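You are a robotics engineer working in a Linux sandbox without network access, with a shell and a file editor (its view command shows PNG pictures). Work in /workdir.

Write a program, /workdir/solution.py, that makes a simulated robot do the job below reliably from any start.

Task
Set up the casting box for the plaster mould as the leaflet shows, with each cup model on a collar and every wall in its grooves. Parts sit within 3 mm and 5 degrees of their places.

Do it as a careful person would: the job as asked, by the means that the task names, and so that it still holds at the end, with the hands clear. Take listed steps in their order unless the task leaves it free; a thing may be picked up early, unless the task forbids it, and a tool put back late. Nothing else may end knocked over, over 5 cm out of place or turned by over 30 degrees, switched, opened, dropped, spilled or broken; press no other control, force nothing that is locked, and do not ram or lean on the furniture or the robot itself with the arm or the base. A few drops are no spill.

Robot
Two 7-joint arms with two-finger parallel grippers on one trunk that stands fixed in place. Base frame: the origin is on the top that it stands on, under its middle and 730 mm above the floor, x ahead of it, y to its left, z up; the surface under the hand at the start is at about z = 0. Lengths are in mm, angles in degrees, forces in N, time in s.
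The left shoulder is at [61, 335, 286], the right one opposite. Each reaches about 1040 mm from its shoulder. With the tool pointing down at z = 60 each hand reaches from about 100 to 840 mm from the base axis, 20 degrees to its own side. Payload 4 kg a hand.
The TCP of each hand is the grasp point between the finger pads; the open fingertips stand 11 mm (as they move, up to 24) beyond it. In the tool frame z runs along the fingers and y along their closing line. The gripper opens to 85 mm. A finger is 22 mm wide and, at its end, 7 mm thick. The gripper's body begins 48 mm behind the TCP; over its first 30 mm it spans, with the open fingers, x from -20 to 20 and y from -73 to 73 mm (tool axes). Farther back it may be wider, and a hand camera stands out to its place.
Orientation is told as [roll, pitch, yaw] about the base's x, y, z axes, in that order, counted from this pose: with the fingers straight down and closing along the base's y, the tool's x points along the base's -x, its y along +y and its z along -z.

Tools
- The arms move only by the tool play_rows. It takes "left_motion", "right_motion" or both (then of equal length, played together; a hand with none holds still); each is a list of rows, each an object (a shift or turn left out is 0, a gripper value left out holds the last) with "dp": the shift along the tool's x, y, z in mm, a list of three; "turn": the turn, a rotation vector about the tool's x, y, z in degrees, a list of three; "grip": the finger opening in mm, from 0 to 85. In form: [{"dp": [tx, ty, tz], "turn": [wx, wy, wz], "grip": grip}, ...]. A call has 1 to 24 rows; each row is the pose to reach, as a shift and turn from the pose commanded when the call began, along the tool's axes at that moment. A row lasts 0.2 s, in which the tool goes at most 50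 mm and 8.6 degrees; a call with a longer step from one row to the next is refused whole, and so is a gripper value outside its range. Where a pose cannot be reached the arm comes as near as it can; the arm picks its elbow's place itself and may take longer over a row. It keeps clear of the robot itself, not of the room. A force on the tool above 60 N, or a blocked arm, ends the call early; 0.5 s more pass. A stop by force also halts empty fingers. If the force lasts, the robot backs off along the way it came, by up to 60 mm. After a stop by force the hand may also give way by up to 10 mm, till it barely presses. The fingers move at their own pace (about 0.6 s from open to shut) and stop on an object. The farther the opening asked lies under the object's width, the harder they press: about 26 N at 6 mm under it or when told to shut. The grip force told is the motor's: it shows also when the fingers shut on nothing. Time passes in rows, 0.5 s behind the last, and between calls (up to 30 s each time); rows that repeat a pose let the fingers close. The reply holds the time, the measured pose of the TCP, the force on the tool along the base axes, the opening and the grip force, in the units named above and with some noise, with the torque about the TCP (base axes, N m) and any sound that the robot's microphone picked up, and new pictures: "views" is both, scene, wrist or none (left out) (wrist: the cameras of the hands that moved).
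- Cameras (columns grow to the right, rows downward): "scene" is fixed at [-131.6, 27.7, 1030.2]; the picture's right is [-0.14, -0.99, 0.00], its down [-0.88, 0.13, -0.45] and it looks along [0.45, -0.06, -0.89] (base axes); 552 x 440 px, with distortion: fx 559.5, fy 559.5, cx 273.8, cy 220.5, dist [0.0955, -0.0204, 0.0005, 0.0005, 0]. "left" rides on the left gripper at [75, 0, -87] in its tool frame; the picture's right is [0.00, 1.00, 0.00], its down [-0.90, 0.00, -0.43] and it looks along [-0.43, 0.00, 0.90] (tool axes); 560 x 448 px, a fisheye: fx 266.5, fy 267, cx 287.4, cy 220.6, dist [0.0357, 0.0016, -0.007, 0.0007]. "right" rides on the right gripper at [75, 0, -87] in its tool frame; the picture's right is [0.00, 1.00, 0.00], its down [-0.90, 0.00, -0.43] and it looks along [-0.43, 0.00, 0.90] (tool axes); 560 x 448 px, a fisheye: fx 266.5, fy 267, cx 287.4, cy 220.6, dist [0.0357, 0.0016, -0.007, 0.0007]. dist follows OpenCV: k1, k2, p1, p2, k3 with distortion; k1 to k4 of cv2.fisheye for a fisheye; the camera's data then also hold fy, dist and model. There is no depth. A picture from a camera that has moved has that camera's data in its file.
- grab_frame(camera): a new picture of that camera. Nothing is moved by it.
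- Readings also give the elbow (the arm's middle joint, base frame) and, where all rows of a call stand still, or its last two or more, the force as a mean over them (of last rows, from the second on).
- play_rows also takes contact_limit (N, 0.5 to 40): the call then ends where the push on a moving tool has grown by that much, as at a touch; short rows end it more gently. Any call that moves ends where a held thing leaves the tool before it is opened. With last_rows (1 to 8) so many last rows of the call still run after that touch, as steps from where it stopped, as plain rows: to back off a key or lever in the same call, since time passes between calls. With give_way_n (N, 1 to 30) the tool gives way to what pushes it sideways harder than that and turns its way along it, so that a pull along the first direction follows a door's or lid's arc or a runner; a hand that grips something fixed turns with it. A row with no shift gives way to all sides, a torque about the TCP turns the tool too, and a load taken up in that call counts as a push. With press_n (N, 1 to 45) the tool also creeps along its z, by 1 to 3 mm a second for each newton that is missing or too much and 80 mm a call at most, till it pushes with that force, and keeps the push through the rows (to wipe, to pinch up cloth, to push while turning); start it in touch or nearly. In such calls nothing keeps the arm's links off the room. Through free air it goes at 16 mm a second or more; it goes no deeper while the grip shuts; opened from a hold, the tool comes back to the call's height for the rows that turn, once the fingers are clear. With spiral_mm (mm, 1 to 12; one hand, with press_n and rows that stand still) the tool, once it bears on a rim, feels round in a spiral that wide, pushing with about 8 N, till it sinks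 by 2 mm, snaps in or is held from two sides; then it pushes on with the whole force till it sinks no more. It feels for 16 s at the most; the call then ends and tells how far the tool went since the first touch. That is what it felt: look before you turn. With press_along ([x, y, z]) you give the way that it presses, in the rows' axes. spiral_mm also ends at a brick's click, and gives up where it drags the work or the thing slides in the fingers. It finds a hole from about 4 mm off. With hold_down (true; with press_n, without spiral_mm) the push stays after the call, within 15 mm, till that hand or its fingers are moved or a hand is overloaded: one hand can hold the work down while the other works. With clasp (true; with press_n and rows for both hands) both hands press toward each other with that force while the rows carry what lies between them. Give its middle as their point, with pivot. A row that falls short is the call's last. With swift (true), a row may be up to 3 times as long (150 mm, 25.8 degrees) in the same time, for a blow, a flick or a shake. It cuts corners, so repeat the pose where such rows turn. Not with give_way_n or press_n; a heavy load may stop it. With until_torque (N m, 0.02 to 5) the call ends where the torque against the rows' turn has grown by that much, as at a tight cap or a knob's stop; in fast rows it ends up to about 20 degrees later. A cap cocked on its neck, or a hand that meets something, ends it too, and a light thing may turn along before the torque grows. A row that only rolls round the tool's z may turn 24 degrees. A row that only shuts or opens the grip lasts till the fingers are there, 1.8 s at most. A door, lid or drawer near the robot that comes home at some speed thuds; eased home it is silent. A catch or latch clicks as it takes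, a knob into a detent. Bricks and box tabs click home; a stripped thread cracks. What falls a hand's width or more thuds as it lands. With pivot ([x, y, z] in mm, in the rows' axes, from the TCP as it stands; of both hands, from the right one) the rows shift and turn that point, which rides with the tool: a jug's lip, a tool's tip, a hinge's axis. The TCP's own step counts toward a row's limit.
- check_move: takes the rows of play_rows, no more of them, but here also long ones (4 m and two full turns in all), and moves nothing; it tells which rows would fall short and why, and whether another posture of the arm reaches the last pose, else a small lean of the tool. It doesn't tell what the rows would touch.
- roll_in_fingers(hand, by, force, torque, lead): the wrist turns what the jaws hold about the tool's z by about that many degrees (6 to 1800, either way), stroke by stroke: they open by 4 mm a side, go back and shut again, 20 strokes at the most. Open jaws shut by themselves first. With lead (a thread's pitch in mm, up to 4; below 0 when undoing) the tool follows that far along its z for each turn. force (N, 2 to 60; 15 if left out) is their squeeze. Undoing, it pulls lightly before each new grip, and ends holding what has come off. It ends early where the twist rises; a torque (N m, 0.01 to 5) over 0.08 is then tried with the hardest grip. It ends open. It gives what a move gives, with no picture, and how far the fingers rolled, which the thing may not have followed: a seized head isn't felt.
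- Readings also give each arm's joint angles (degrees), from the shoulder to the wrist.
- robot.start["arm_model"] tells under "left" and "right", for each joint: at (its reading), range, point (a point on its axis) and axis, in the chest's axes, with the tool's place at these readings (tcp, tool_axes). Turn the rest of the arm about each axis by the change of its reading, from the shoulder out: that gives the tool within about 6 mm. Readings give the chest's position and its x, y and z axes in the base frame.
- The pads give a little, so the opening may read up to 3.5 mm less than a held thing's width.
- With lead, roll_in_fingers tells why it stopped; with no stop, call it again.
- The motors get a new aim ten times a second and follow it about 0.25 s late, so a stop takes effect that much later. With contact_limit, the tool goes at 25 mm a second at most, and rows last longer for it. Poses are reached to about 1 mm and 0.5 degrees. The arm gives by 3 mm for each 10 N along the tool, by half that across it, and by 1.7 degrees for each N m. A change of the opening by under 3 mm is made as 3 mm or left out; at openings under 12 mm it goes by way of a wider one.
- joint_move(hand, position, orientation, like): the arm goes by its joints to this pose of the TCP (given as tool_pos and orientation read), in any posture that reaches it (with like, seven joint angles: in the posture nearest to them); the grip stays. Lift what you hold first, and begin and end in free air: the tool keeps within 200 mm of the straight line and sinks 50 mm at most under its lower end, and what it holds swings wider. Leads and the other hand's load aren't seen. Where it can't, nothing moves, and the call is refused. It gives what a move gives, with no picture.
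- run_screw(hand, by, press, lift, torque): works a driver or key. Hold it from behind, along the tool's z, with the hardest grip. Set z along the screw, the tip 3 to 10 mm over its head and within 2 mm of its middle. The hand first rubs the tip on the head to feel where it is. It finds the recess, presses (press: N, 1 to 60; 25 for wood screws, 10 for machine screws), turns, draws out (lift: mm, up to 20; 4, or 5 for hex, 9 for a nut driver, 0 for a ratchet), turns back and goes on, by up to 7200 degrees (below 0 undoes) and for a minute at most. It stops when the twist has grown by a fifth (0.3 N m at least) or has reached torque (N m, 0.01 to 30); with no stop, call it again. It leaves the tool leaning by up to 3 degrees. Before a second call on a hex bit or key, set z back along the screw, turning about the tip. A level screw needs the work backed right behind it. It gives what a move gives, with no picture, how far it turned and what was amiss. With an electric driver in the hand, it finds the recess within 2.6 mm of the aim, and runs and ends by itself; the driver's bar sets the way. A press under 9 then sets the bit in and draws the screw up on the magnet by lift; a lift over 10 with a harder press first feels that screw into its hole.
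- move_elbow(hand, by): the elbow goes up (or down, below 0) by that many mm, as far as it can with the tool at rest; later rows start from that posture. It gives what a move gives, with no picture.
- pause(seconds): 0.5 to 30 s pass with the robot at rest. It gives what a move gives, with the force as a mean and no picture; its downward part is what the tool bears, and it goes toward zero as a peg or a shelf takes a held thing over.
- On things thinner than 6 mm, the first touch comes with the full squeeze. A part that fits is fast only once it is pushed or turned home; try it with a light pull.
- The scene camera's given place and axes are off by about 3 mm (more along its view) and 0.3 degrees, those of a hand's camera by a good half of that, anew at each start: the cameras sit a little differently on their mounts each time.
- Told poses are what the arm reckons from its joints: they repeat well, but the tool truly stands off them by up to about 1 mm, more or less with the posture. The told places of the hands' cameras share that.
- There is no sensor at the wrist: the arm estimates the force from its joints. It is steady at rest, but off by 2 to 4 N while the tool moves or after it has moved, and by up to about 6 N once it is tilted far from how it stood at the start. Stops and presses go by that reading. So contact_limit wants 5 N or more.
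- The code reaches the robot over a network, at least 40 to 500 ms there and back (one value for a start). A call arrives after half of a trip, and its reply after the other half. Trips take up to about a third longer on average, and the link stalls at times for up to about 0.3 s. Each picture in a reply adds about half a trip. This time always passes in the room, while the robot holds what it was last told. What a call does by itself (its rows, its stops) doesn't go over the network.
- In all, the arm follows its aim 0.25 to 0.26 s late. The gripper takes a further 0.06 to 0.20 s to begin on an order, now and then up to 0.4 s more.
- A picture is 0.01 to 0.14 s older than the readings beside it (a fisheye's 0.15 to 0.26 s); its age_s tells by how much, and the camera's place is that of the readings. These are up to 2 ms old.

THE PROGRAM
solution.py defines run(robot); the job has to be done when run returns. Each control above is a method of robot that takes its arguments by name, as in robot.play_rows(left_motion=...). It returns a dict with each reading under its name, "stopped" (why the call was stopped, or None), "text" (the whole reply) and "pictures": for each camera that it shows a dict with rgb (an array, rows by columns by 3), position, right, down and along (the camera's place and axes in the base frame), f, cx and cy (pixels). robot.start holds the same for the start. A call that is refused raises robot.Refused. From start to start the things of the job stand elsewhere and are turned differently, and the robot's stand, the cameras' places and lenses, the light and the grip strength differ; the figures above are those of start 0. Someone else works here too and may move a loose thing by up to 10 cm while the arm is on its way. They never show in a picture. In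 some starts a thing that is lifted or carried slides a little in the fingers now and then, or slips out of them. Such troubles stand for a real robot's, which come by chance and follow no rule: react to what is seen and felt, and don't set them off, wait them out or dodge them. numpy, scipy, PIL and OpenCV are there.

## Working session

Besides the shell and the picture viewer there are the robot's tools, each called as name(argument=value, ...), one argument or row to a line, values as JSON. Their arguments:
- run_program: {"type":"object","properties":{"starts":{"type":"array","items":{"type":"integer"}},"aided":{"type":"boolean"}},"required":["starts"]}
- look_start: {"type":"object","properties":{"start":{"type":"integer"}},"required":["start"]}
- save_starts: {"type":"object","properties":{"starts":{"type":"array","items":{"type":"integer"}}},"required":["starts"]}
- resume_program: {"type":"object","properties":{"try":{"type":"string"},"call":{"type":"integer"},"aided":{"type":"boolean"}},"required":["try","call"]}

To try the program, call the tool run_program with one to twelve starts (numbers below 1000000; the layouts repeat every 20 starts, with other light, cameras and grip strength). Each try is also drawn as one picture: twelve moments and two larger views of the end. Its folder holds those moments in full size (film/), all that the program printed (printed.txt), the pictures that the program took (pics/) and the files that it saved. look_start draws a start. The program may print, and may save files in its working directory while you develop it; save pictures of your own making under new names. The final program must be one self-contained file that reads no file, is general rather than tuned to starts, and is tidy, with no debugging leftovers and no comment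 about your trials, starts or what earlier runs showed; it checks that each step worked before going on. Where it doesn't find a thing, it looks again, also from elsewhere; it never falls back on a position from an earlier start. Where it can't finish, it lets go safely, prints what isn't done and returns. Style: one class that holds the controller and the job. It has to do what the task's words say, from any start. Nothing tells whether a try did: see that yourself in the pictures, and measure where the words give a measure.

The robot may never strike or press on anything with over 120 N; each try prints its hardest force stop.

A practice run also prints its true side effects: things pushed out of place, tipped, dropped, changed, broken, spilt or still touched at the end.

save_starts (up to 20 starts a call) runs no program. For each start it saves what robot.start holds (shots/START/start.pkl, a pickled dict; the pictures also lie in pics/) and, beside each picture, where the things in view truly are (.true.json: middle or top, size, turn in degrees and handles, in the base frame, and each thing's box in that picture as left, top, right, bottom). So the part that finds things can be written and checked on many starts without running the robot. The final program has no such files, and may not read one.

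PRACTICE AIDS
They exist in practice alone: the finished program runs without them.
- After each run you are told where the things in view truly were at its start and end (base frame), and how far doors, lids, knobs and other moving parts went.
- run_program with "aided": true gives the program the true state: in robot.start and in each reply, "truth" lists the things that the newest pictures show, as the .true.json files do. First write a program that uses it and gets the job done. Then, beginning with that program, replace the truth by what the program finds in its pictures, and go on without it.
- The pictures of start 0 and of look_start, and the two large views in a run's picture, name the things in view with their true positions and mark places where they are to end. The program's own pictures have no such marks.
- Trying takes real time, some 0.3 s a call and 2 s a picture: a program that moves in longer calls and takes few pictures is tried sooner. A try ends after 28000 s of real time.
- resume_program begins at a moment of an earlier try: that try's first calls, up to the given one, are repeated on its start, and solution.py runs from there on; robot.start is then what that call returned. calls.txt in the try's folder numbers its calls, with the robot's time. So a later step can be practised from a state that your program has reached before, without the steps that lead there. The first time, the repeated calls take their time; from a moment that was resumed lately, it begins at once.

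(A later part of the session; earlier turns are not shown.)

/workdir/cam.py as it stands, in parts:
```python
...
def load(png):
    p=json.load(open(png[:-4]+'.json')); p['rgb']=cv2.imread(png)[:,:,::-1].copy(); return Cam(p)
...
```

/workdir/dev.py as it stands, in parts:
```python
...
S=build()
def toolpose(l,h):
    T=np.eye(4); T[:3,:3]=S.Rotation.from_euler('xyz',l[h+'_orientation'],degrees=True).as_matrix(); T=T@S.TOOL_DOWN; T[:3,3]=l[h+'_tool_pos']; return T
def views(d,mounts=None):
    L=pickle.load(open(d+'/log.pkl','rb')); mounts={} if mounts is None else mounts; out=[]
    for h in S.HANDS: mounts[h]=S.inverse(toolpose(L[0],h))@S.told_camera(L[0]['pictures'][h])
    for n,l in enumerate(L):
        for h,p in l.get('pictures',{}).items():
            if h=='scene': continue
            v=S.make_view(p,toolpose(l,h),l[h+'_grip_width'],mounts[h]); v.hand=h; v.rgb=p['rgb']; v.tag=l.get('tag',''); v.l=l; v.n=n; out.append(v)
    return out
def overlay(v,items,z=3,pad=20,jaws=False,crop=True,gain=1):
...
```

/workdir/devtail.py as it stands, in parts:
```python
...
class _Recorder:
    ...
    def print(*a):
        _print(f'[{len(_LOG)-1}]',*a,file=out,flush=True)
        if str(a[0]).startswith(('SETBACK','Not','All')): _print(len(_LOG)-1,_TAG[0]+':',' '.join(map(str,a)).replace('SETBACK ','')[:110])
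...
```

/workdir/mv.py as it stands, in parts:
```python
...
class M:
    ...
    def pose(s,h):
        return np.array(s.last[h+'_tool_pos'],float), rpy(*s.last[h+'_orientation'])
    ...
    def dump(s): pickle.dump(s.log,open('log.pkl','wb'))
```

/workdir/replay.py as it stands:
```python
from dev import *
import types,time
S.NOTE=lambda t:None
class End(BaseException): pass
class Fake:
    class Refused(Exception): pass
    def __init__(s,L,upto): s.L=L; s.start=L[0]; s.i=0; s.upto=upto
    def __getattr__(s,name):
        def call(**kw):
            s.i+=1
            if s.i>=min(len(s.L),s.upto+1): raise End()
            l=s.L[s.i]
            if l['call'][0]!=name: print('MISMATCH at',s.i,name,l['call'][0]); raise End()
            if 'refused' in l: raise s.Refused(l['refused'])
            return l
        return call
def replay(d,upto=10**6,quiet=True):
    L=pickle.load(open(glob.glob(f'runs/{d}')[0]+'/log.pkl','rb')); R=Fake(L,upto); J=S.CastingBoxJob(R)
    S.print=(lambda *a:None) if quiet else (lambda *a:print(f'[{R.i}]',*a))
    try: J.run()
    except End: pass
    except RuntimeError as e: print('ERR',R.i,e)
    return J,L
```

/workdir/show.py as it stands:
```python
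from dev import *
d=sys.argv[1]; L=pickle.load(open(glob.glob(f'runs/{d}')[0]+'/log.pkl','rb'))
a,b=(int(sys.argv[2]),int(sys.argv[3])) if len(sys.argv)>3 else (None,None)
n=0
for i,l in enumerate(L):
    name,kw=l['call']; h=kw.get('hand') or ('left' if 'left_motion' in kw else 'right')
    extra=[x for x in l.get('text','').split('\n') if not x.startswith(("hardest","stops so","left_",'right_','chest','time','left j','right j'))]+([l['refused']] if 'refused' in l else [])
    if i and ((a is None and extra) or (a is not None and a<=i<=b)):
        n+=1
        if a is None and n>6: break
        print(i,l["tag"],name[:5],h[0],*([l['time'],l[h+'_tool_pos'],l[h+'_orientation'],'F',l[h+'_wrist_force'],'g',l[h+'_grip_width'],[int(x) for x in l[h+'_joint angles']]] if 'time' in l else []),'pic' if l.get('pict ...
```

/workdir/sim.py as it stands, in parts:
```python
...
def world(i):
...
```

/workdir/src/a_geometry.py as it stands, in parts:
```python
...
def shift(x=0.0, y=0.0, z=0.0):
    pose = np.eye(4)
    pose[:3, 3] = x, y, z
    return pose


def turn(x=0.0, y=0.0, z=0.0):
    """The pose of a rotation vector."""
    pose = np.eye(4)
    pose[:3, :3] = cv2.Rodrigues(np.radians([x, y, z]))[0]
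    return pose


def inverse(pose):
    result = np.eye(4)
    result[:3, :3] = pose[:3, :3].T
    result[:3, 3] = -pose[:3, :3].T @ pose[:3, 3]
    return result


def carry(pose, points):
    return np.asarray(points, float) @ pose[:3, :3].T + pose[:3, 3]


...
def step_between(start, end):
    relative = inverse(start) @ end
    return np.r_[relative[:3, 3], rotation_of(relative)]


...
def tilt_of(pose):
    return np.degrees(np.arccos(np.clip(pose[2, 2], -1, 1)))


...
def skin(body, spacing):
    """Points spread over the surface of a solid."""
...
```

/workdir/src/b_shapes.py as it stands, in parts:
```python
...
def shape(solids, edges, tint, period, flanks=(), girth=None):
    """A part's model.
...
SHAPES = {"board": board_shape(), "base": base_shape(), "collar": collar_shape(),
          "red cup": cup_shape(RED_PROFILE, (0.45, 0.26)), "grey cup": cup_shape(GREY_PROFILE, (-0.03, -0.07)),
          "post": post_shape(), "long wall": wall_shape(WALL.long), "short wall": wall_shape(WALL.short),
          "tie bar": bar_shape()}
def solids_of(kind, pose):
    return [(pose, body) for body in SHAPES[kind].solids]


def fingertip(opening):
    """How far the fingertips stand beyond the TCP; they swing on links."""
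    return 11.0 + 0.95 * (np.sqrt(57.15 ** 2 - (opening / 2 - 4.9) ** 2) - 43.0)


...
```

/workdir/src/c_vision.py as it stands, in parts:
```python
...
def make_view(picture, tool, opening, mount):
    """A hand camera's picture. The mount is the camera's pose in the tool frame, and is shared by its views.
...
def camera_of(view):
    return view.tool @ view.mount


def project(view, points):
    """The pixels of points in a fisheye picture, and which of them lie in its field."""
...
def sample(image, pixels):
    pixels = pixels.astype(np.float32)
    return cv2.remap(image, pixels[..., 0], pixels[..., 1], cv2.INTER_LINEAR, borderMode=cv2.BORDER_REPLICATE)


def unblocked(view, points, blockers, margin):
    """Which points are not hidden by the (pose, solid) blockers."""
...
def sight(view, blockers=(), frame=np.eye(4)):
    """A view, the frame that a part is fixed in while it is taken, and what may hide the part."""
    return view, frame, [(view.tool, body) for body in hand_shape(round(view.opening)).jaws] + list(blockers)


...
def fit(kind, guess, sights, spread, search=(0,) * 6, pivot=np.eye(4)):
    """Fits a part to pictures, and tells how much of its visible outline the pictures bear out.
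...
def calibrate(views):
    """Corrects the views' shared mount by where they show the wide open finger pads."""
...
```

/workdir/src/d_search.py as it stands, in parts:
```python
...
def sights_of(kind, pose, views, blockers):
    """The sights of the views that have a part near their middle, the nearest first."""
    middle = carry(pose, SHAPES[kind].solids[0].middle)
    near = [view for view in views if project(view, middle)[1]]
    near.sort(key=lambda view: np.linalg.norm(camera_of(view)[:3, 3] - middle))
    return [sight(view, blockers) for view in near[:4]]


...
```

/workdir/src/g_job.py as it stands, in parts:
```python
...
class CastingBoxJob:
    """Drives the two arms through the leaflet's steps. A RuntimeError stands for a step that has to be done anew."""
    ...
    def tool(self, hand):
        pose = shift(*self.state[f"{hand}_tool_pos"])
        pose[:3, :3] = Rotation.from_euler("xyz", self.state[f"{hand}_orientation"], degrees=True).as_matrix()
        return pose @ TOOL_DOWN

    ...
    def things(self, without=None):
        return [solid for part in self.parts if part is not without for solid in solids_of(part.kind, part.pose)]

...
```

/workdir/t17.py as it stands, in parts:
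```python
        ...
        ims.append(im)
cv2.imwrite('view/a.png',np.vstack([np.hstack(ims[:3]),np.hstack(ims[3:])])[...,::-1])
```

View /workdir/runs/014_start0/film.png

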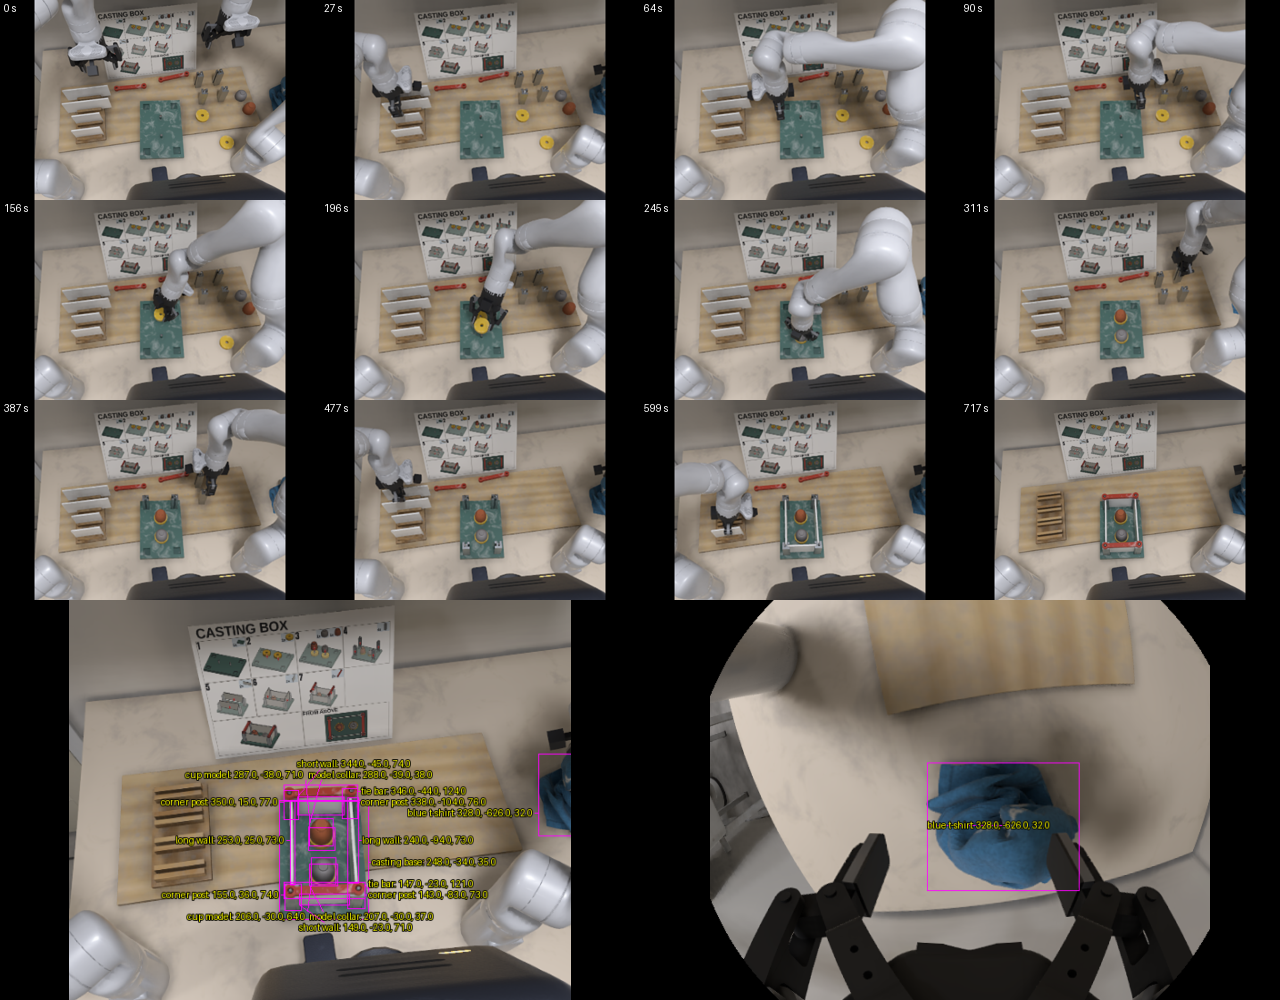

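```bash
cd /workdir && sed -n '/long wall [lr]/,$p' runs/014_start0/log.txt | cut -c1-150 | grep -v "base\|part"; echo; grep -A12 -m1 "\] collar" runs/014_start3/log.txt | cut -c1-150;  sed -n '/short wall [lr]/,$p' runs/014_start3/log.txt | cut -c1-150 | head -34
```

```text
[158] long wall left [375.09 255.63  23.48] lean 0 cost 19 466.1
[164]    grip [-0.27  1.13 -0.21  0.71 -0.12 -0.64] 6.0
[168]    held [ 1.25 -0.2  -0.18  0.01  0.01 -0.11] 0.86 87
[168]    seat post [-0.35 -0.05 -0.55  0.11  0.11  0.16] 0.74 50
[168]    seat post [ 0.5  -0.68 -0.39 -0.46 -0.26  1.3 ] 0.0 0
[171]    lower [ 0.07  0.29 88.82  0.13 -0.17  0.2 ] [-0.22  0.68 -0.2   0.13 -0.17  0.1 ] True [-0.5, 1.5, 2.2]
[174]    seat long wall [-0.31  0.48  0.13  0.15 -0.1   0.27] 0.94 110
[174] long wall left [435.87 255.83  24.06] lean 0 cost 10 510.3
[179]    grip [ 0.01 -0.85  0.24 -0.17  0.06  0.02] 6.0
[183]    held [-0.1  -0.23 -0.02 -0.   -0.02 -0.09] 0.94 86
[183]    seat post [-0.95 -0.35 -0.83 -0.04  0.12  0.09] 0.0 0
[183]    seat post [-0.35 -0.64 -0.51 -0.01  0.09 -0.26] 0.94 51
[186]    lower [ 0.38  0.11 89.21 -0.08 -0.11 -0.15] [ 0.01  0.45  0.48  0.02 -0.11 -0.15] True [0.6, 0.0, 3.2]
[189]    seat long wall [ 0.34  0.35  1.04  0.04 -0.02  0.15] 0.91 110
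[189] short wall left [314.54 255.46  23.74] lean 0 cost 11 553.7
[194]    grip [-0.51  0.09  0.03  0.16  0.09 -0.07] 6.0
[198]    held [ 0.13 -0.25 -0.18 -0.02  0.12 -0.03] 0.86 77
[198]    seat post [ 0.43 -1.41 -0.38 -0.41 -0.26  1.16] 0.97 12
[198]    seat post [-1.25  1.4   0.54  1.01  0.27 -0.5 ] 0.9 145
[201]    lower [ 0.15 -0.27 88.84  0.    0.04 -0.02] [-0.28  0.27  0.94  0.    0.04 -0.02] True [0.0, 1.9, 6.0]
[204]    seat short wall [  0.46  -1.16   1.05  -0.06  -0.07 179.89] 0.98 58
[204] short wall left [254.39 255.1   23.64] lean 15 cost 25 592.8
[209]    grip [-0.02 -0.37  0.35  0.11 -0.06 -0.05] 6.0
[214]    held [ 0.39 -0.26 -0.12 -0.03  0.06 -0.06] 0.9 88
[214]    seat post [ 0.08  0.02  1.22 -0.54  0.43  0.15] 0.84 153
[214]    seat post [-0.67  0.27 -0.27 -0.2   0.02 -0.38] 0.82 32
[217]    lower [-0.32  0.28 89.16  0.1   0.18 -0.25] [-0.14  0.49  1.73  0.1   0.38 -0.25] True [-1.4, 1.2, 7.0]
[220]    seat short wall [ 0.27 -0.72  1.67  0.18  0.4   0.14] 0.98 58
[220] tie bar left [464.37  75.81  11.38] lean 0 cost 18 634.2
[225]    grip [ 0.16 -0.64 -0.24  0.15 -0.24  0.03] 16.1
[229]    held [ 0.12 -0.12  0.03  0.    0.04 -0.16] 0.87 126
[229]    seat post [ 0.08  0.02  1.22 -0.54  0.43  0.15] 0.0 0
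[229]    seat post [ 0.63  0.76 -0.31 -0.09 -1.07  0.38] 0.96 56
[232]    lower [-0.37  0.37 17.19 -0.03 -0.07  0.17] [-0.09  0.02 -0.11 -0.23 -0.47  0.17] True [0.0, 1.5, 3.9]
[235]    seat tie bar [   0.27   -0.09   -0.38   -0.77    0.82 -179.33] 0.93 156
[235] tie bar right [ 491.53 -129.29   11.42] lean 0 cost 36 671.5
[241]    grip [-0.15 -0.56 -0.44  0.13 -0.31 -0.  ] 16.1
[245]    held [ 0.09 -0.08 -0.02 -0.    0.08  0.01] 0.86 134
[245]    seat post [ 0.83 -1.28 -0.2  -0.08 -0.55  1.67] 0.84 56
[245]    seat post [-1.25  1.4   0.54  1.01  0.27 -0.5 ] 0.0 0
[248]    lower [-0.03  0.25 17.04  0.28  0.18  0.32] [-0.01  0.55 -1.56  0.08  0.18  0.02] True [0.8, -0.6, -2.2]
[251]    seat tie bar [   0.3    -0.76   -1.77   -0.02   -0.14 -179.73] 0.9 126

[25] collar right [ 381.38 -473.24   11.9 ] lean 0 cost 21 77.8
[27]    part [ 0.16 -0.44 -0.14 -0.   -0.    0.  ] 0.0 134
[27] SETBACK the collar is not where it was
[34] collar right [ 381.69 -473.14   11.44] lean 0 cost 21 126.1
[36]    part [ 0.56 -0.17  0.42  0.    0.02 -0.  ] 0.88 134
[38]    part [-0.45 -0.09 -0.23 -0.01 -0.02 -0.  ] 0.76 134
[39]    grip [ 0.02  0.05 -0.26 -0.14 -0.05 -0.1 ] 55.6
[43]    held [ 0.13 -0.04  0.11  0.    0.   -0.  ] 0.76 117
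[43]    base [-2.28  0.75  0.11 -0.24 -0.12  1.11] 0.9 337
[46]    lower [ 0.   -0.27 30.73 -0.04 -0.18 -0.01] [ 0.22 -0.07  0.43  0.05 -0.23 -0.01] True [-2.2, -1.4, 6.8]
[49]    base [-0.39 -0.08 -0.01 -0.05  0.04  0.02] 0.9 408
[49]    seat collar [  0.35  -0.3    0.58   0.03  -0.21 -75.01] 0.95 82
[49] collar right [ 232.42 -381.74   11.66] lean 35 cost 68 166.0
[195] short wall left [263.95 197.11  23.72] lean 0 cost 15 490.9
[197]    part [-0.6   1.68  0.04  0.67 -0.   -0.11] 0.88 137
[199]    part [ 0.19 -1.18  0.07 -0.42  0.01 -0.37] 0.95 115
[200]    grip [-0.18 -0.87 -0.27 -0.52  0.24 -0.42] 6.0
[204]    held [-1.04  0.18 -0.19 -0.03  0.18  0.03] 0.84 75
[204]    base [ 0.39  0.5   0.63 -0.12  0.29  0.05] 0.87 181
[204]    seat post [ 0.91  1.05  0.33  0.28 -0.69  0.05] 0.81 142
[204]    seat post [ 0.03  0.4  -0.2  -0.04 -0.16  0.02] 0.0 10
[207]    lower [-0.76 -0.05 88.79 -0.13  0.19  0.04] [-0.26  0.18  6.89 -0.13  0.19  0.04] False [-0.5, 1.2, 1.5]
[208]    lower [-0.26  0.18  6.89 -0.13  0.19  0.04] [-0.26  0.18  6.89 -0.13  0.19  0.04] False [-1.0, 1.5, 1.5]
[210]    held [ 1.18 -0.15  0.23  0.02 -0.07  0.02] 0.79 73
[210]    base [ 0.07 -4.11 -0.23  0.07 -0.06 -0.1 ] 0.74 201
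[210]    seat post [ 4.57  0.9   0.91  0.27 -0.66  0.13] 0.84 137
[210]    seat post [-1.87  0.65 -0.21 -0.05 -0.27  0.39] 0.59 12
[213]    lower [-1.91 -0.06 91.48 -0.09  0.59  0.15] [-1.46  0.45 90.38  0.01  0.69  0.15] False [0.5, 0.7, -0.5]
[215]    held [-0.39 -0.02  0.17  0.01  0.    0.03] 0.81 73
[215]    base [ 0.11 -0.22 -0.24  0.05 -0.1   0.1 ] 0.78 192
[215]    seat post [ 5.08  0.84  1.02  0.27 -0.97  0.32] 0.84 137
[215]    seat post [ 0.8   0.33 -0.19 -0.04 -0.18 -0.14] 0.69 12
[218]    lower [-0.21  0.28 90.77  0.2   0.24 -0.01] [-0.4   0.32 90.87  0.1   0.04 -0.01] False [0.0, 0.8, 0.0]
[219] SETBACK the short wall doesn't go home
[231] short wall left [263.46 196.78  29.5 ] lean 0 cost 14 561.6
[233]    part [-0.93  0.16 -0.02  0.29  0.    0.24] 0.77 136
[235]    part [-0.56 -0.25 -0.18 -0.16 -0.02 -0.3 ] 0.89 104
[236]    grip [-0.86 -0.51 -0.09  0.03  0.14 -0.14] 6.0
[240]    held [-1.23  0.09  0.17 -0.03 -0.01  0.05] 0.82 73
[240]    base [ 0.28 -4.38  0.2   0.03 -0.07 -0.13] 0.75 208
[240]    seat post [ 5.06  0.34  0.92  0.38 -0.84  0.11] 0.85 118
[240]    seat post [ 0.53  0.34 -0.19 -0.05 -0.26 -0.08] 0.64 14
[243]    lower [-0.65  0.19 90.    0.07  0.28  0.04] [-1.28  0.67 89.6   0.17  0.58  0.14] False [-1.3, 1.9, 2.7]
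[245]    held [-0.11 -0.06  0.16  0.04 -0.03  0.03] 0.78 73
[245]    base [-0.31  0.3   0.19  0.04  0.11  0.08] 0.77 191
[245]    seat post [ 5.61  0.63  0.58  0.32 -1.28 -0.01] 0.84 126
[245]    seat post [ 0.03  0.4  -0.2  -0.04 -0.16  0.02] 0.0 11
```

```bash
cd /workdir && python show.py 014_start6 86 90 | cut -c1-150; python show.py 014_start3 203 210 | cut -c1-150; cat > t18.py <<'E'
from replay import *
J,L=replay('014_start3',209)
M=J.mounts; ims=[]
for n in (204,210):
    l=L[n]; v=S.make_view(l['pictures']['left'],toolpose(l,'left'),l['left_grip_width'],M['left']); v.rgb=l['pictures']['left']['rgb']
    hid=S.solids_of(J.held.kind,v.tool@J.held.grip)
    for srch in ((0,)*6,(4,4,0,0,0,2)):
        f=S.fit('base',J.base,[S.sight(v,J.things()+hid)],(3,3,1,.5,.5,2),srch); print(n,S.step_between(J.base,f.pose),f.support,f.count)
    ims.append(overlay(v,[('base',f.pose,J.things()+hid),(J.held.kind,v.tool@J.held.grip,[])],z=2,crop=False))
cv2.imwrite('view/a.png',np.hstack([i[:,150:970] for i in ims])[...,::-1])
E
python t18.py
```

```text
86 approach red cup joint r 235.7 [197.0, -90.0, 169.1] [13.7, -21.0, 136.4] F [-0.9, 2.4, -0.8] g 85.2 [22, 20, -21, 119, -14, 58, -75]  
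87 approach red cup joint r 237.7 [187.0, -174.7, 170.4] [14.0, -32.3, 147.1] F [0.4, 1.4, -0.4] g 85.2 [0, 23, -30, 123, -10, 64, -53]  
88 approach red cup joint r 239.7 [176.7, -259.9, 172.5] [0.1, -44.8, 164.8] F [-1.1, 2.4, -0.6] g 85.2 [-25, 30, -37, 125, -2, 70, -27]  
89 approach red cup play_ r 242.0 [184.2, -263.9, 97.1] [0.3, -43.3, 164.1] F [0.0, 1.3, -0.5] g 64.5 [-25, 43, -37, 128, 6, 56, -34] pic the right up
90 recover play_ r 243.4 [203.9, -269.3, 119.2] [0.3, -43.3, 164.1] F [-2.7, 0.4, 0.0] g 64.5 [-26, 40, -38, 123, 5, 62, -32]  
203 carry short wall joint l 508.1 [262.9, 3.2, 231.2] [0.2, -0.3, 147.7] F [0.5, 2.1, -1.5] g 6.0 [55, 15, -2, 103, 0, 61, -26]  
204 hover short wall play_ l 509.1 [262.7, 3.4, 210.4] [0.2, -0.3, 147.7] F [1.0, 0.8, 0.8] g 6.0 [55, 16, -2, 105, 0, 57, -26] pic 
205 lower short wall play_ l 510.2 [264.4, 4.2, 205.1] [0.2, -0.3, 147.8] F [0.2, 0.7, 0.8] g 6.0 [55, 17, -2, 106, 0, 56, -26]  
206 lower short wall play_ l 511.4 [264.1, 3.6, 198.4] [0.2, -0.3, 147.7] F [0.1, 2.0, 2.1] g 6.0 [55, 17, -2, 107, 0, 55, -26]  
207 lower short wall play_ l 516.6 [263.2, 3.3, 116.5] [0.2, -0.3, 147.7] F [-0.5, 1.2, 1.5] g 6.0 [55, 25, -2, 113, 1, 40, -26]  stopped in row 23 (l
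208 lower short wall play_ l 518.0 [263.2, 3.3, 116.5] [0.2, -0.3, 147.7] F [-1.0, 1.5, 1.5] g 6.0 [55, 25, -2, 113, 1, 40, -26]  stopped in row 4 (le
209 lower short wall play_ l 521.0 [263.9, 3.7, 210.4] [0.2, -0.3, 147.7] F [0.0, 1.7, -2.8] g 6.0 [54, 16, -3, 105, 0, 57, -26]  
210 hover short wall play_ l 522.0 [263.9, 3.7, 210.5] [0.2, -0.3, 147.7] F [-0.1, 1.7, -2.5] g 6.0 [54, 16, -3, 105, 0, 57, -26] pic 
204 [ 0.01  0.01  0.04  0.    0.04 -0.  ] 0.8586396703794246 182
204 [ 0.01  0.01  0.04  0.    0.04 -0.  ] 0.8582534697477897 182
210 [ 0.05 -0.09 -0.23 -0.03 -0.08  0.02] 0.8020769838445672 180
210 [ 0.07 -4.11 -0.23  0.07 -0.06 -0.1 ] 0.7422909838926259 201
```

View /workdir/view/a.png

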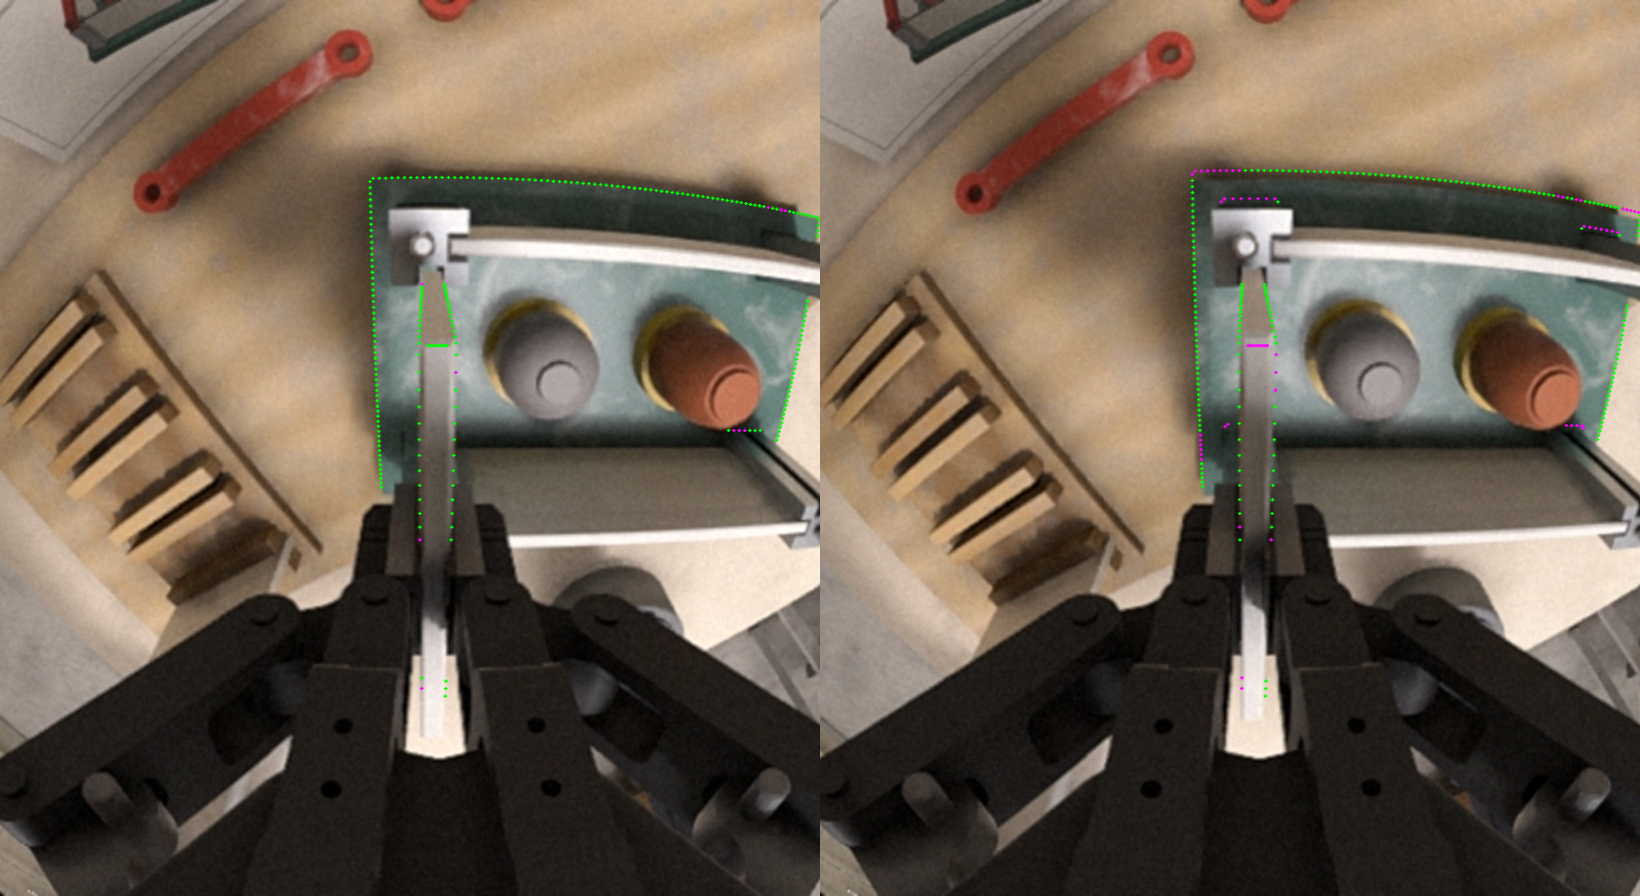

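```bash
cd /workdir && cat > t19.py <<'E'
from replay import *
rec=[]
def th(self,view):
    rec.append((self.robot.i,self.held.kind,self.held.grip.copy(),view)); orig(self,view)
orig=S.CastingBoxJob.track_held; S.CastingBoxJob.track_held=th
out={}
for d in sys.argv[1:]:
    rec.clear(); J,L=replay(d); out[d]=[(n,k,g,v.tool,v.opening,v.mount,L[n]['pictures']) for n,k,g,v in rec]
    pickle.dump(out[d],open(f'/tmp/held_{d}.pkl','wb'))
E
python t19.py 014_start0 014_start6 & python t19.py 014_start3 014_start14; wait
cat > t20.py <<'E'
from dev import *
for f in sorted(glob.glob('/tmp/held_*.pkl')):
  for n,k,g,tool,op,mount,pics in pickle.load(open(f,'rb'))[:16]:
    if sys.argv[1] not in k: continue
    v=S.make_view(list(pics.values())[0],tool,op,mount)
    pv=S.inverse(g)@S.shift(z=S.fingertip(op)-10); y=pv[:3,1]; piv=S.shift(*pv[:3,3])@S.turn(z=np.degrees(np.arctan2(-y[0],y[1])))
    o=[]
    for spread,search in (((1,.5,.5,.1,.3,.1),(0,)*6),((1,.5,5,.1,.3,.1),(2,0,10,0,0,0))):
        r=S.fit(k,g,[S.sight(v,frame=v.tool)],spread,search,piv); o+=[S.step_between(g@piv,r.pose@piv)[[0,1,2,4]],round(r.support,2),r.count]
    print(f[14:-4],n,k,round(180-S.tilt_of(g)),*o)
E
python t20.py wall; python t20.py o | grep -v wall | head -24
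```

```text
start0 168 long wall 0 [ 0.14 -0.22  0.21  0.02] 0.81 86 [-0.97 -0.27  1.64 -0.06] 0.86 88
start0 183 long wall 0 [ 0.1  -0.24  0.03 -0.02] 0.94 86 [ 0.13 -0.25  0.21 -0.02] 0.94 86
start0 198 short wall 0 [-0.13 -0.27  0.19  0.12] 0.86 77 [-0.48 -0.31  1.58  0.05] 0.87 76
start0 214 short wall 15 [-0.43 -0.27  0.04  0.06] 0.9 88 [-0.46 -0.27  0.07  0.07] 0.9 88
start14 191 long wall 0 [-0.72  0.17  0.16  0.05] 0.72 79 [ -2.72   0.79 -10.05  -0.09] 0.81 98
start14 206 long wall 0 [-0.83  0.16  0.19  0.06] 0.79 79 [-0.58  0.11  1.51  0.01] 0.8 78
start14 221 short wall 0 [ 0.21  0.1  -0.04 -0.04] 0.84 77 [ 0.29  0.11 -0.35 -0.03] 0.84 77
start14 236 short wall 15 [-1.51  0.07 -0.   -0.33] 0.9 88 [-1.52  0.07  0.01 -0.32] 0.9 89
start3 174 long wall 0 [0.   0.15 0.06 0.04] 0.78 78 [0.1  0.14 0.54 0.02] 0.79 78
start3 189 long wall 0 [-0.06  0.17  0.06  0.02] 0.74 78 [0.03 0.16 0.48 0.  ] 0.74 78
start3 204 short wall 0 [0.11 0.17 0.05 0.03] 0.79 75 [0.54 0.14 2.18 0.11] 0.85 74
start3 210 short wall 0 [-1.14 -0.16 -0.28 -0.11] 0.79 73 [-0.38 -0.12 -3.63  0.05] 0.84 73
start3 215 short wall 0 [ 0.38 -0.02 -0.15  0.02] 0.81 73 [ 0.8  -0.   -1.98  0.11] 0.83 73
start3 240 short wall 0 [ 0.23  0.05 -0.37 -0.18] 0.74 75 [ 1.52  0.11 -1.59  0.11] 0.84 72
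start3 245 short wall 0 [ 0.1  -0.06 -0.16 -0.02] 0.78 73 [ 0.54 -0.04 -2.12  0.07] 0.82 73
start3 250 short wall 0 [ 0.01 -0.03 -0.13  0.03] 0.8 73 [ 0.35 -0.02 -1.61  0.1 ] 0.8 73
start0 35 collar 15 [ 0.09 -0.   -0.49  0.02] 0.74 107 [ 0.23  0.   -0.64 -0.04] 0.75 109
start0 53 collar 35 [ 0.19  0.04 -0.15 -0.08] 0.82 113 [ 0.24  0.04 -0.17 -0.09] 0.82 113
start0 103 post 0 [-0.3  -0.09 -0.02  0.23] 0.84 135 [-0.29 -0.09 -0.04  0.23] 0.84 135
start0 118 post 0 [-0.17 -0.03  0.22  0.1 ] 0.86 138 [-0.25 -0.04  0.34  0.07] 0.86 138
start0 133 post 0 [-0.33 -0.07  0.2   0.07] 0.82 137 [-0.43 -0.07  0.35  0.03] 0.82 137
start0 148 post 0 [ 0.08 -0.08 -0.42  0.18] 0.8 122 [ 0.28 -0.08 -0.67  0.25] 0.8 122
start14 44 collar 0 [ 0.04  0.   -0.26  0.01] 0.8 117 [ 0.08  0.   -0.34 -0.02] 0.81 117
start14 60 collar 15 [ 0.13 -0.06 -0.22  0.01] 0.75 107 [ 0.2  -0.06 -0.29 -0.02] 0.76 107
start14 120 post 0 [-0.45 -0.   -0.01  0.12] 0.87 138 [-0.45 -0.   -0.01  0.12] 0.87 138
start14 136 post 0 [ 0.12 -0.02  0.12  0.13] 0.89 136 [ 0.08 -0.02  0.19  0.11] 0.89 136
start14 151 post 0 [-0.06  0.02 -0.14  0.03] 0.84 143 [-0.01  0.02 -0.21  0.05] 0.84 143
start14 166 post 0 [-0.25 -0.05  0.08 -0.09] 0.89 138 [-0.28 -0.05  0.12 -0.1 ] 0.89 138
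start14 171 post 0 [-0.05 -0.01  0.06 -0.02] 0.89 138 [-0.07 -0.01  0.08 -0.03] 0.89 138
start3 43 collar 0 [-0.12 -0.04 -0.12  0.  ] 0.76 117 [-0.11 -0.05 -0.15 -0.01] 0.76 117
start3 60 collar 35 [ 0.29  0.09  0.02 -0.14] 0.82 113 [ 0.29  0.09  0.03 -0.14] 0.82 113
start3 109 post 0 [ 0.2  -0.02 -0.42 -0.06] 0.88 131 [ 0.35 -0.02 -0.62 -0.01] 0.87 119
start3 124 post 0 [-0.   -0.02 -0.19 -0.05] 0.88 136 [ 0.06 -0.02 -0.28 -0.02] 0.88 136
start3 139 post 15 [ 0.07 -0.17 -0.21 -0.02] 0.88 121 [ 0.15 -0.17 -0.28  0.01] 0.88 121
start3 154 post 15 [ 0.09 -0.04 -0.22  0.  ] 0.85 128 [ 0.17 -0.04 -0.27  0.03] 0.85 128
start6 43 collar 0 [-0.06  0.04 -0.01  0.01] 0.79 117 [-0.06  0.04 -0.01  0.01] 0.79 117
start6 61 collar 25 [ 0.09 -0.02 -0.17 -0.1 ] 0.79 109 [ 0.14 -0.02 -0.22 -0.11] 0.79 109
```

```bash
cd /workdir && cat > t21.py <<'E'
from sim import *
import collections
R=collections.defaultdict(list)
for d in sorted(glob.glob('runs/01[24]_*')):
    i=int(d.split('start')[1]); J=world(i); M={}; V=[v for v in views(d,M)]
    for h in S.HANDS: S.calibrate([v for v in V if v.hand==h and v.opening>84][:3])
    V=[v for v in V if v.n<30]
    for p in J.parts+[S.Record(kind='base',pose=J.base)]:
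        for v in V:
            m=S.carry(p.pose,S.SHAPES[p.kind].solids[0].middle)
            if S.project(v,m)[1] and np.linalg.norm(S.camera_of(v)[:3,3]-m)<380:
                form=S.SHAPES[p.kind]; mid=form.solids[0].middle
                pts=S.carry(p.pose,mid+.65*(form.skin[::1+len(form.skin)//150]-mid)); px,seen=S.project(v,pts)
                seen[seen]=S.unblocked(v,pts[seen],S.sight(v,J.things(p))[2],1.5)
                if seen.mean()>.6: R[p.kind].append(np.median(S.sample(v.tints,px[None])[0,seen],0))
for k,t in R.items():
    t=np.array(t); e=np.linalg.norm(t-S.SHAPES[k].tint,axis=1); print(k,len(t),S.SHAPES[k].tint,'med',np.median(t,0),'min',t.min(0),'max',t.max(0),'err 90/99/max',np.percentile(e,[90,99,100]))
E
python t21.py; python show.py 014_start14 246 250 | cut -c1-330
```

```text
long wall 63 [-0.03 -0.04] med [-0.01 -0.03] min [-0.08 -0.08] max [0.03 0.05] err 90/99/max [0.06 0.09 0.11]
short wall 81 [-0.03 -0.04] med [0.03 0.05] min [-0.09 -0.11] max [0.06 0.1 ] err 90/99/max [0.15 0.16 0.17]
collar 77 [0.09 0.67] med [0.11 0.84] min [0.06 0.35] max [0.18 0.98] err 90/99/max [0.26 0.32 0.32]
tie bar 114 [0.77 0.13] med [0.74 0.1 ] min [0.61 0.05] max [0.79 0.17] err 90/99/max [0.08 0.12 0.17]
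post 238 [-0.02 -0.02] med [0.04 0.08] min [-0.09 -0.15] max [0.08 0.17] err 90/99/max [0.17 0.2  0.21]
grey cup 31 [-0.03 -0.07] med [-0.02 -0.08] min [-0.05 -0.12] max [ 0.01 -0.02] err 90/99/max [0.05 0.06 0.06]
base 84 [-0.28 -0.05] med [-0.28 -0.07] min [-0.39 -0.1 ] max [-0.17 -0.02] err 90/99/max [0.1  0.11 0.11]
red cup 13 [0.45 0.26] med [0.47 0.29] min [0.36 0.13] max [0.5  0.35] err 90/99/max [0.1  0.15 0.16]
246 approach tie bar play_ l 593.7 [465.2, 224.4, 38.1] [-0.2, 0.1, 87.9] F [0.8, -0.6, 0.0] g 31.6 [13, 37, -1, 111, 1, 30, 75] pic 
247 grip tie bar play_ l 595.0 [465.3, 224.4, 38.3] [-0.2, 0.1, 87.9] F [0.9, -0.5, 0.1] g 15.9 [13, 37, -1, 111, 1, 30, 75]  
248 grip tie bar play_ l 596.4 [465.8, 224.4, 63.5] [-0.3, 0.1, 87.9] F [1.4, -0.6, 0.3] g 3.5 [12, 34, -2, 110, 2, 34, 75]  stopped in row 4 (left hand): the held thing left the tool; the commanded pose is now the measured one
249 recover play_ l 597.6 [465.6, 224.3, 93.9] [-0.3, 0.1, 87.9] F [1.4, -0.5, 0.2] g 3.5 [12, 31, -2, 109, 2, 39, 75]  
250 search play_ l 599.0 [465.1, 224.8, 176.9] [-0.3, 0.1, 87.9] F [1.5, -2.0, 0.1] g 3.5 [11, 23, -3, 103, 1, 53, 76]  
```

```bash
cd /workdir && ls view/ | head -40; cat > t17.py <<'E'
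from dev import *
V=views('runs/005_start0')
for k,v in enumerate(V): c=S.camera_of(v); print(k,c[:3,3],c[:3,2])
E
python t17.py
```

```text
a.png
leaf.png
sheet_left0.png
sheet_left1.png
sheet_right0.png
sheet_right1.png
sheet_scene0.png
sheet_scene1.pngTraceback (most recent call last):
  File "/workdir/t17.py", line 2, in <module>
    V=views('runs/005_start0')
  File "/workdir/dev.py", line 12, in views
    for h in S.HANDS: mounts[h]=S.inverse(toolpose(L[0],h))@S.told_camera(L[0]['pictures'][h])
                                                                          ~~~~~~~~~~~~~~~~^^^
KeyError: 'right'
```

View /workdir/view/leaf.png

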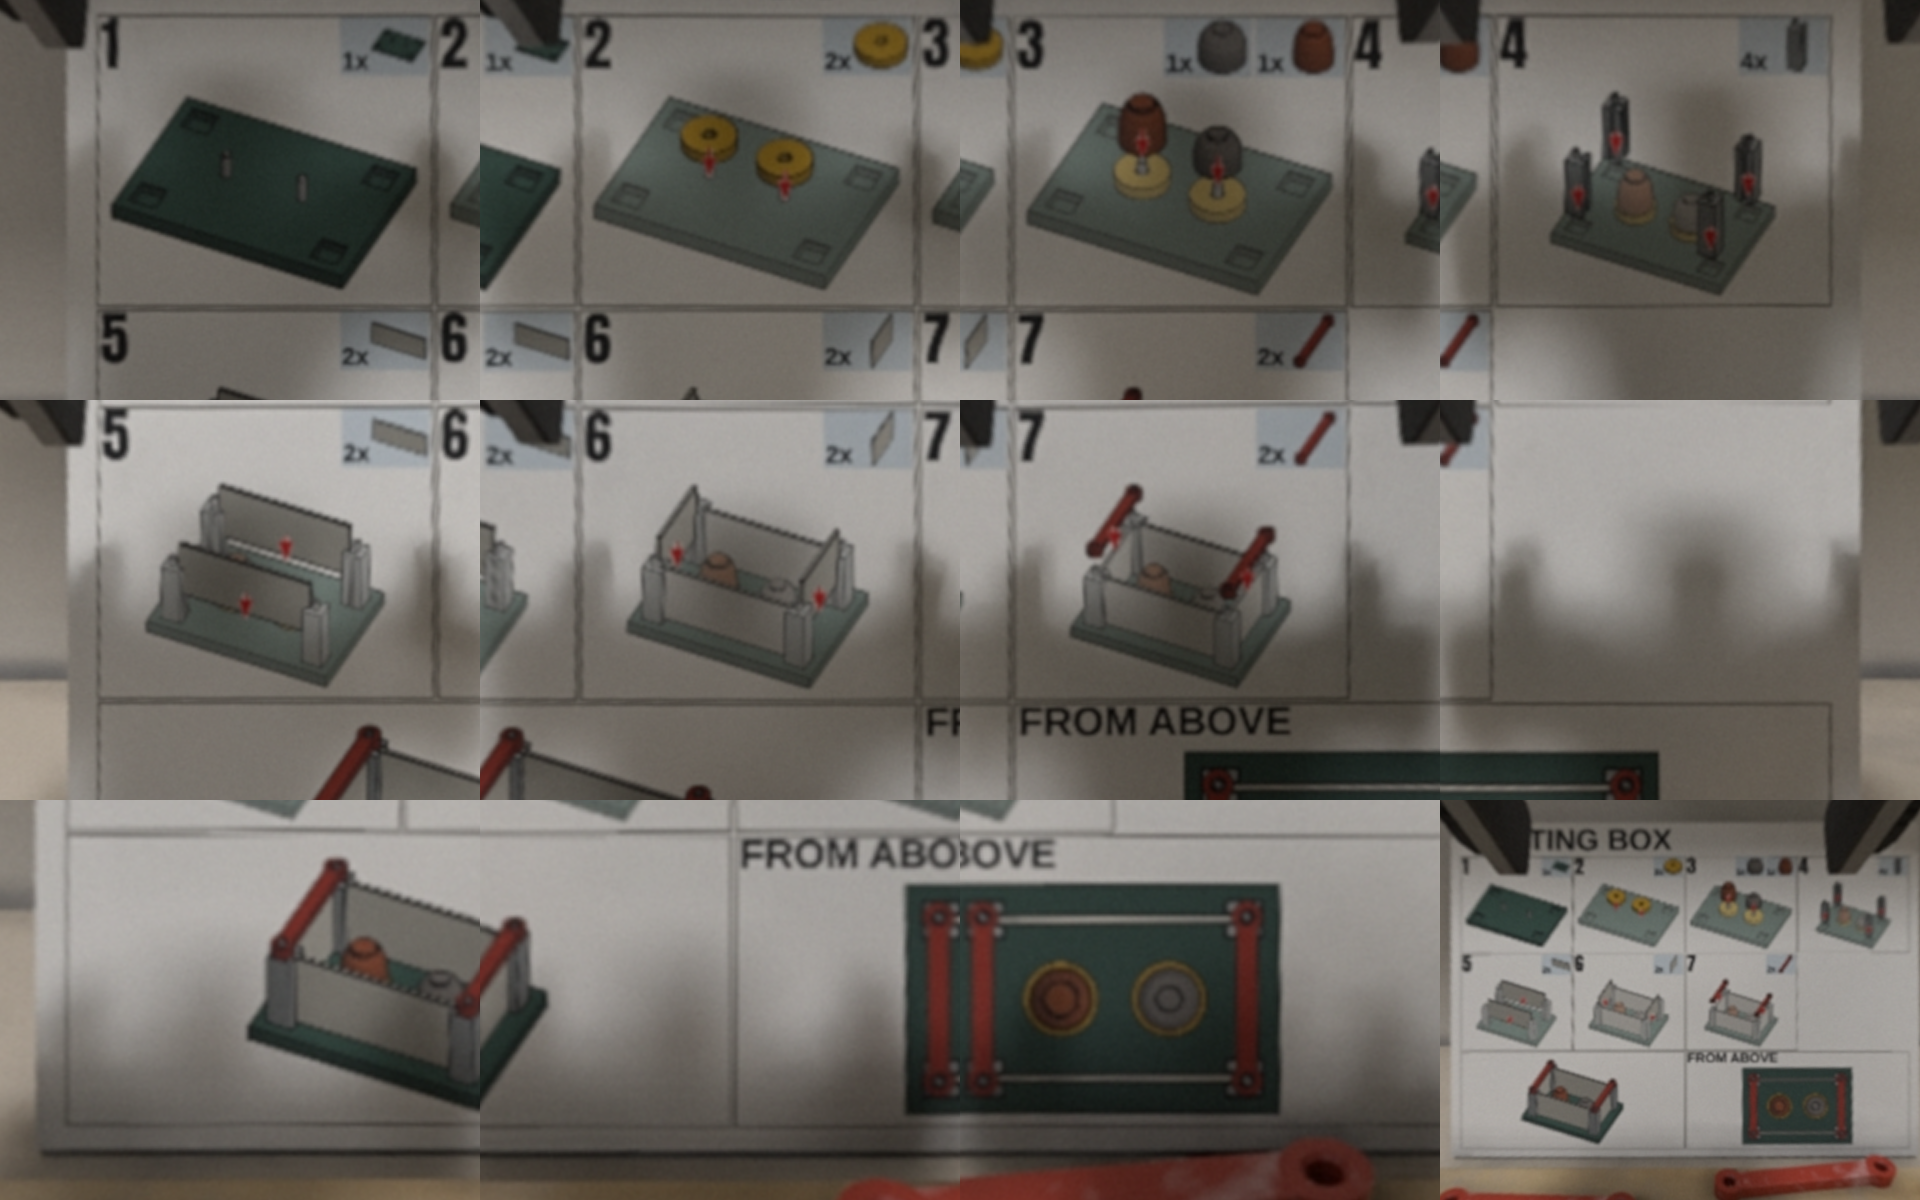

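```bash
cd /workdir && cat > t22.py <<'E'
from sim import *
ims=[]
G=np.stack(np.meshgrid(np.arange(-120,121,2.),np.arange(82,-83,-2.)),-1); P=np.dstack([G,np.full(G.shape[:2],20.)])
for d in sorted(glob.glob('runs/01[24]_*')):
    i=int(d.split('start')[1]); J=world(i); M={}; V=[v for v in views(d,M)]
    for h in S.HANDS: S.calibrate([v for v in V if v.hand==h and v.opening>84][:3])
    V=[v for v in V if v.n<26 and v.n]; maps=[]
    for v,_,bl in S.sights_of('base',J.base,V,[]):
        pts=S.carry(J.base,P); px,seen=S.project(v,pts); seen&=S.unblocked(v,pts.reshape(-1,3),bl,2).reshape(seen.shape)
        maps.append(np.where(seen,S.sample(v.tints,px)[...,0],np.inf))
    m=np.min(maps,0); m=np.where(np.isfinite(m),m,-.3); m-=np.median(m)
    mid=(np.abs(G[...,0])<70)&(np.abs(G[...,1])<60)
    print(d[5:],len(maps),'half %.3f'%(m*np.sign(G[...,0])).mean(),'inner %.3f'%(m*np.sign(G[...,0]))[mid].mean())
    ims.append(cv2.resize(np.clip(100+m*700,0,255).astype(np.uint8),None,fx=3,fy=3))
cv2.imwrite('view/a.png',np.vstack([np.hstack(ims[i:i+4]) for i in range(0,12,4)]))
E
python t22.py
```

```text
012_start10 4 half 0.005 inner 0.016
012_start14 4 half 0.016 inner 0.029
012_start15 4 half 0.016 inner 0.024
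012_start17 4 half 0.018 inner 0.028
012_start2 4 half 0.005 inner 0.016
012_start3 4 half 0.015 inner 0.028
012_start6 4 half -0.001 inner 0.011
012_start7 4 half -0.000 inner 0.011
014_start0 4 half -0.003 inner 0.015
014_start14 4 half 0.012 inner 0.021
014_start3 4 half 0.002 inner 0.015
014_start6 4 half 0.003 inner 0.019
```

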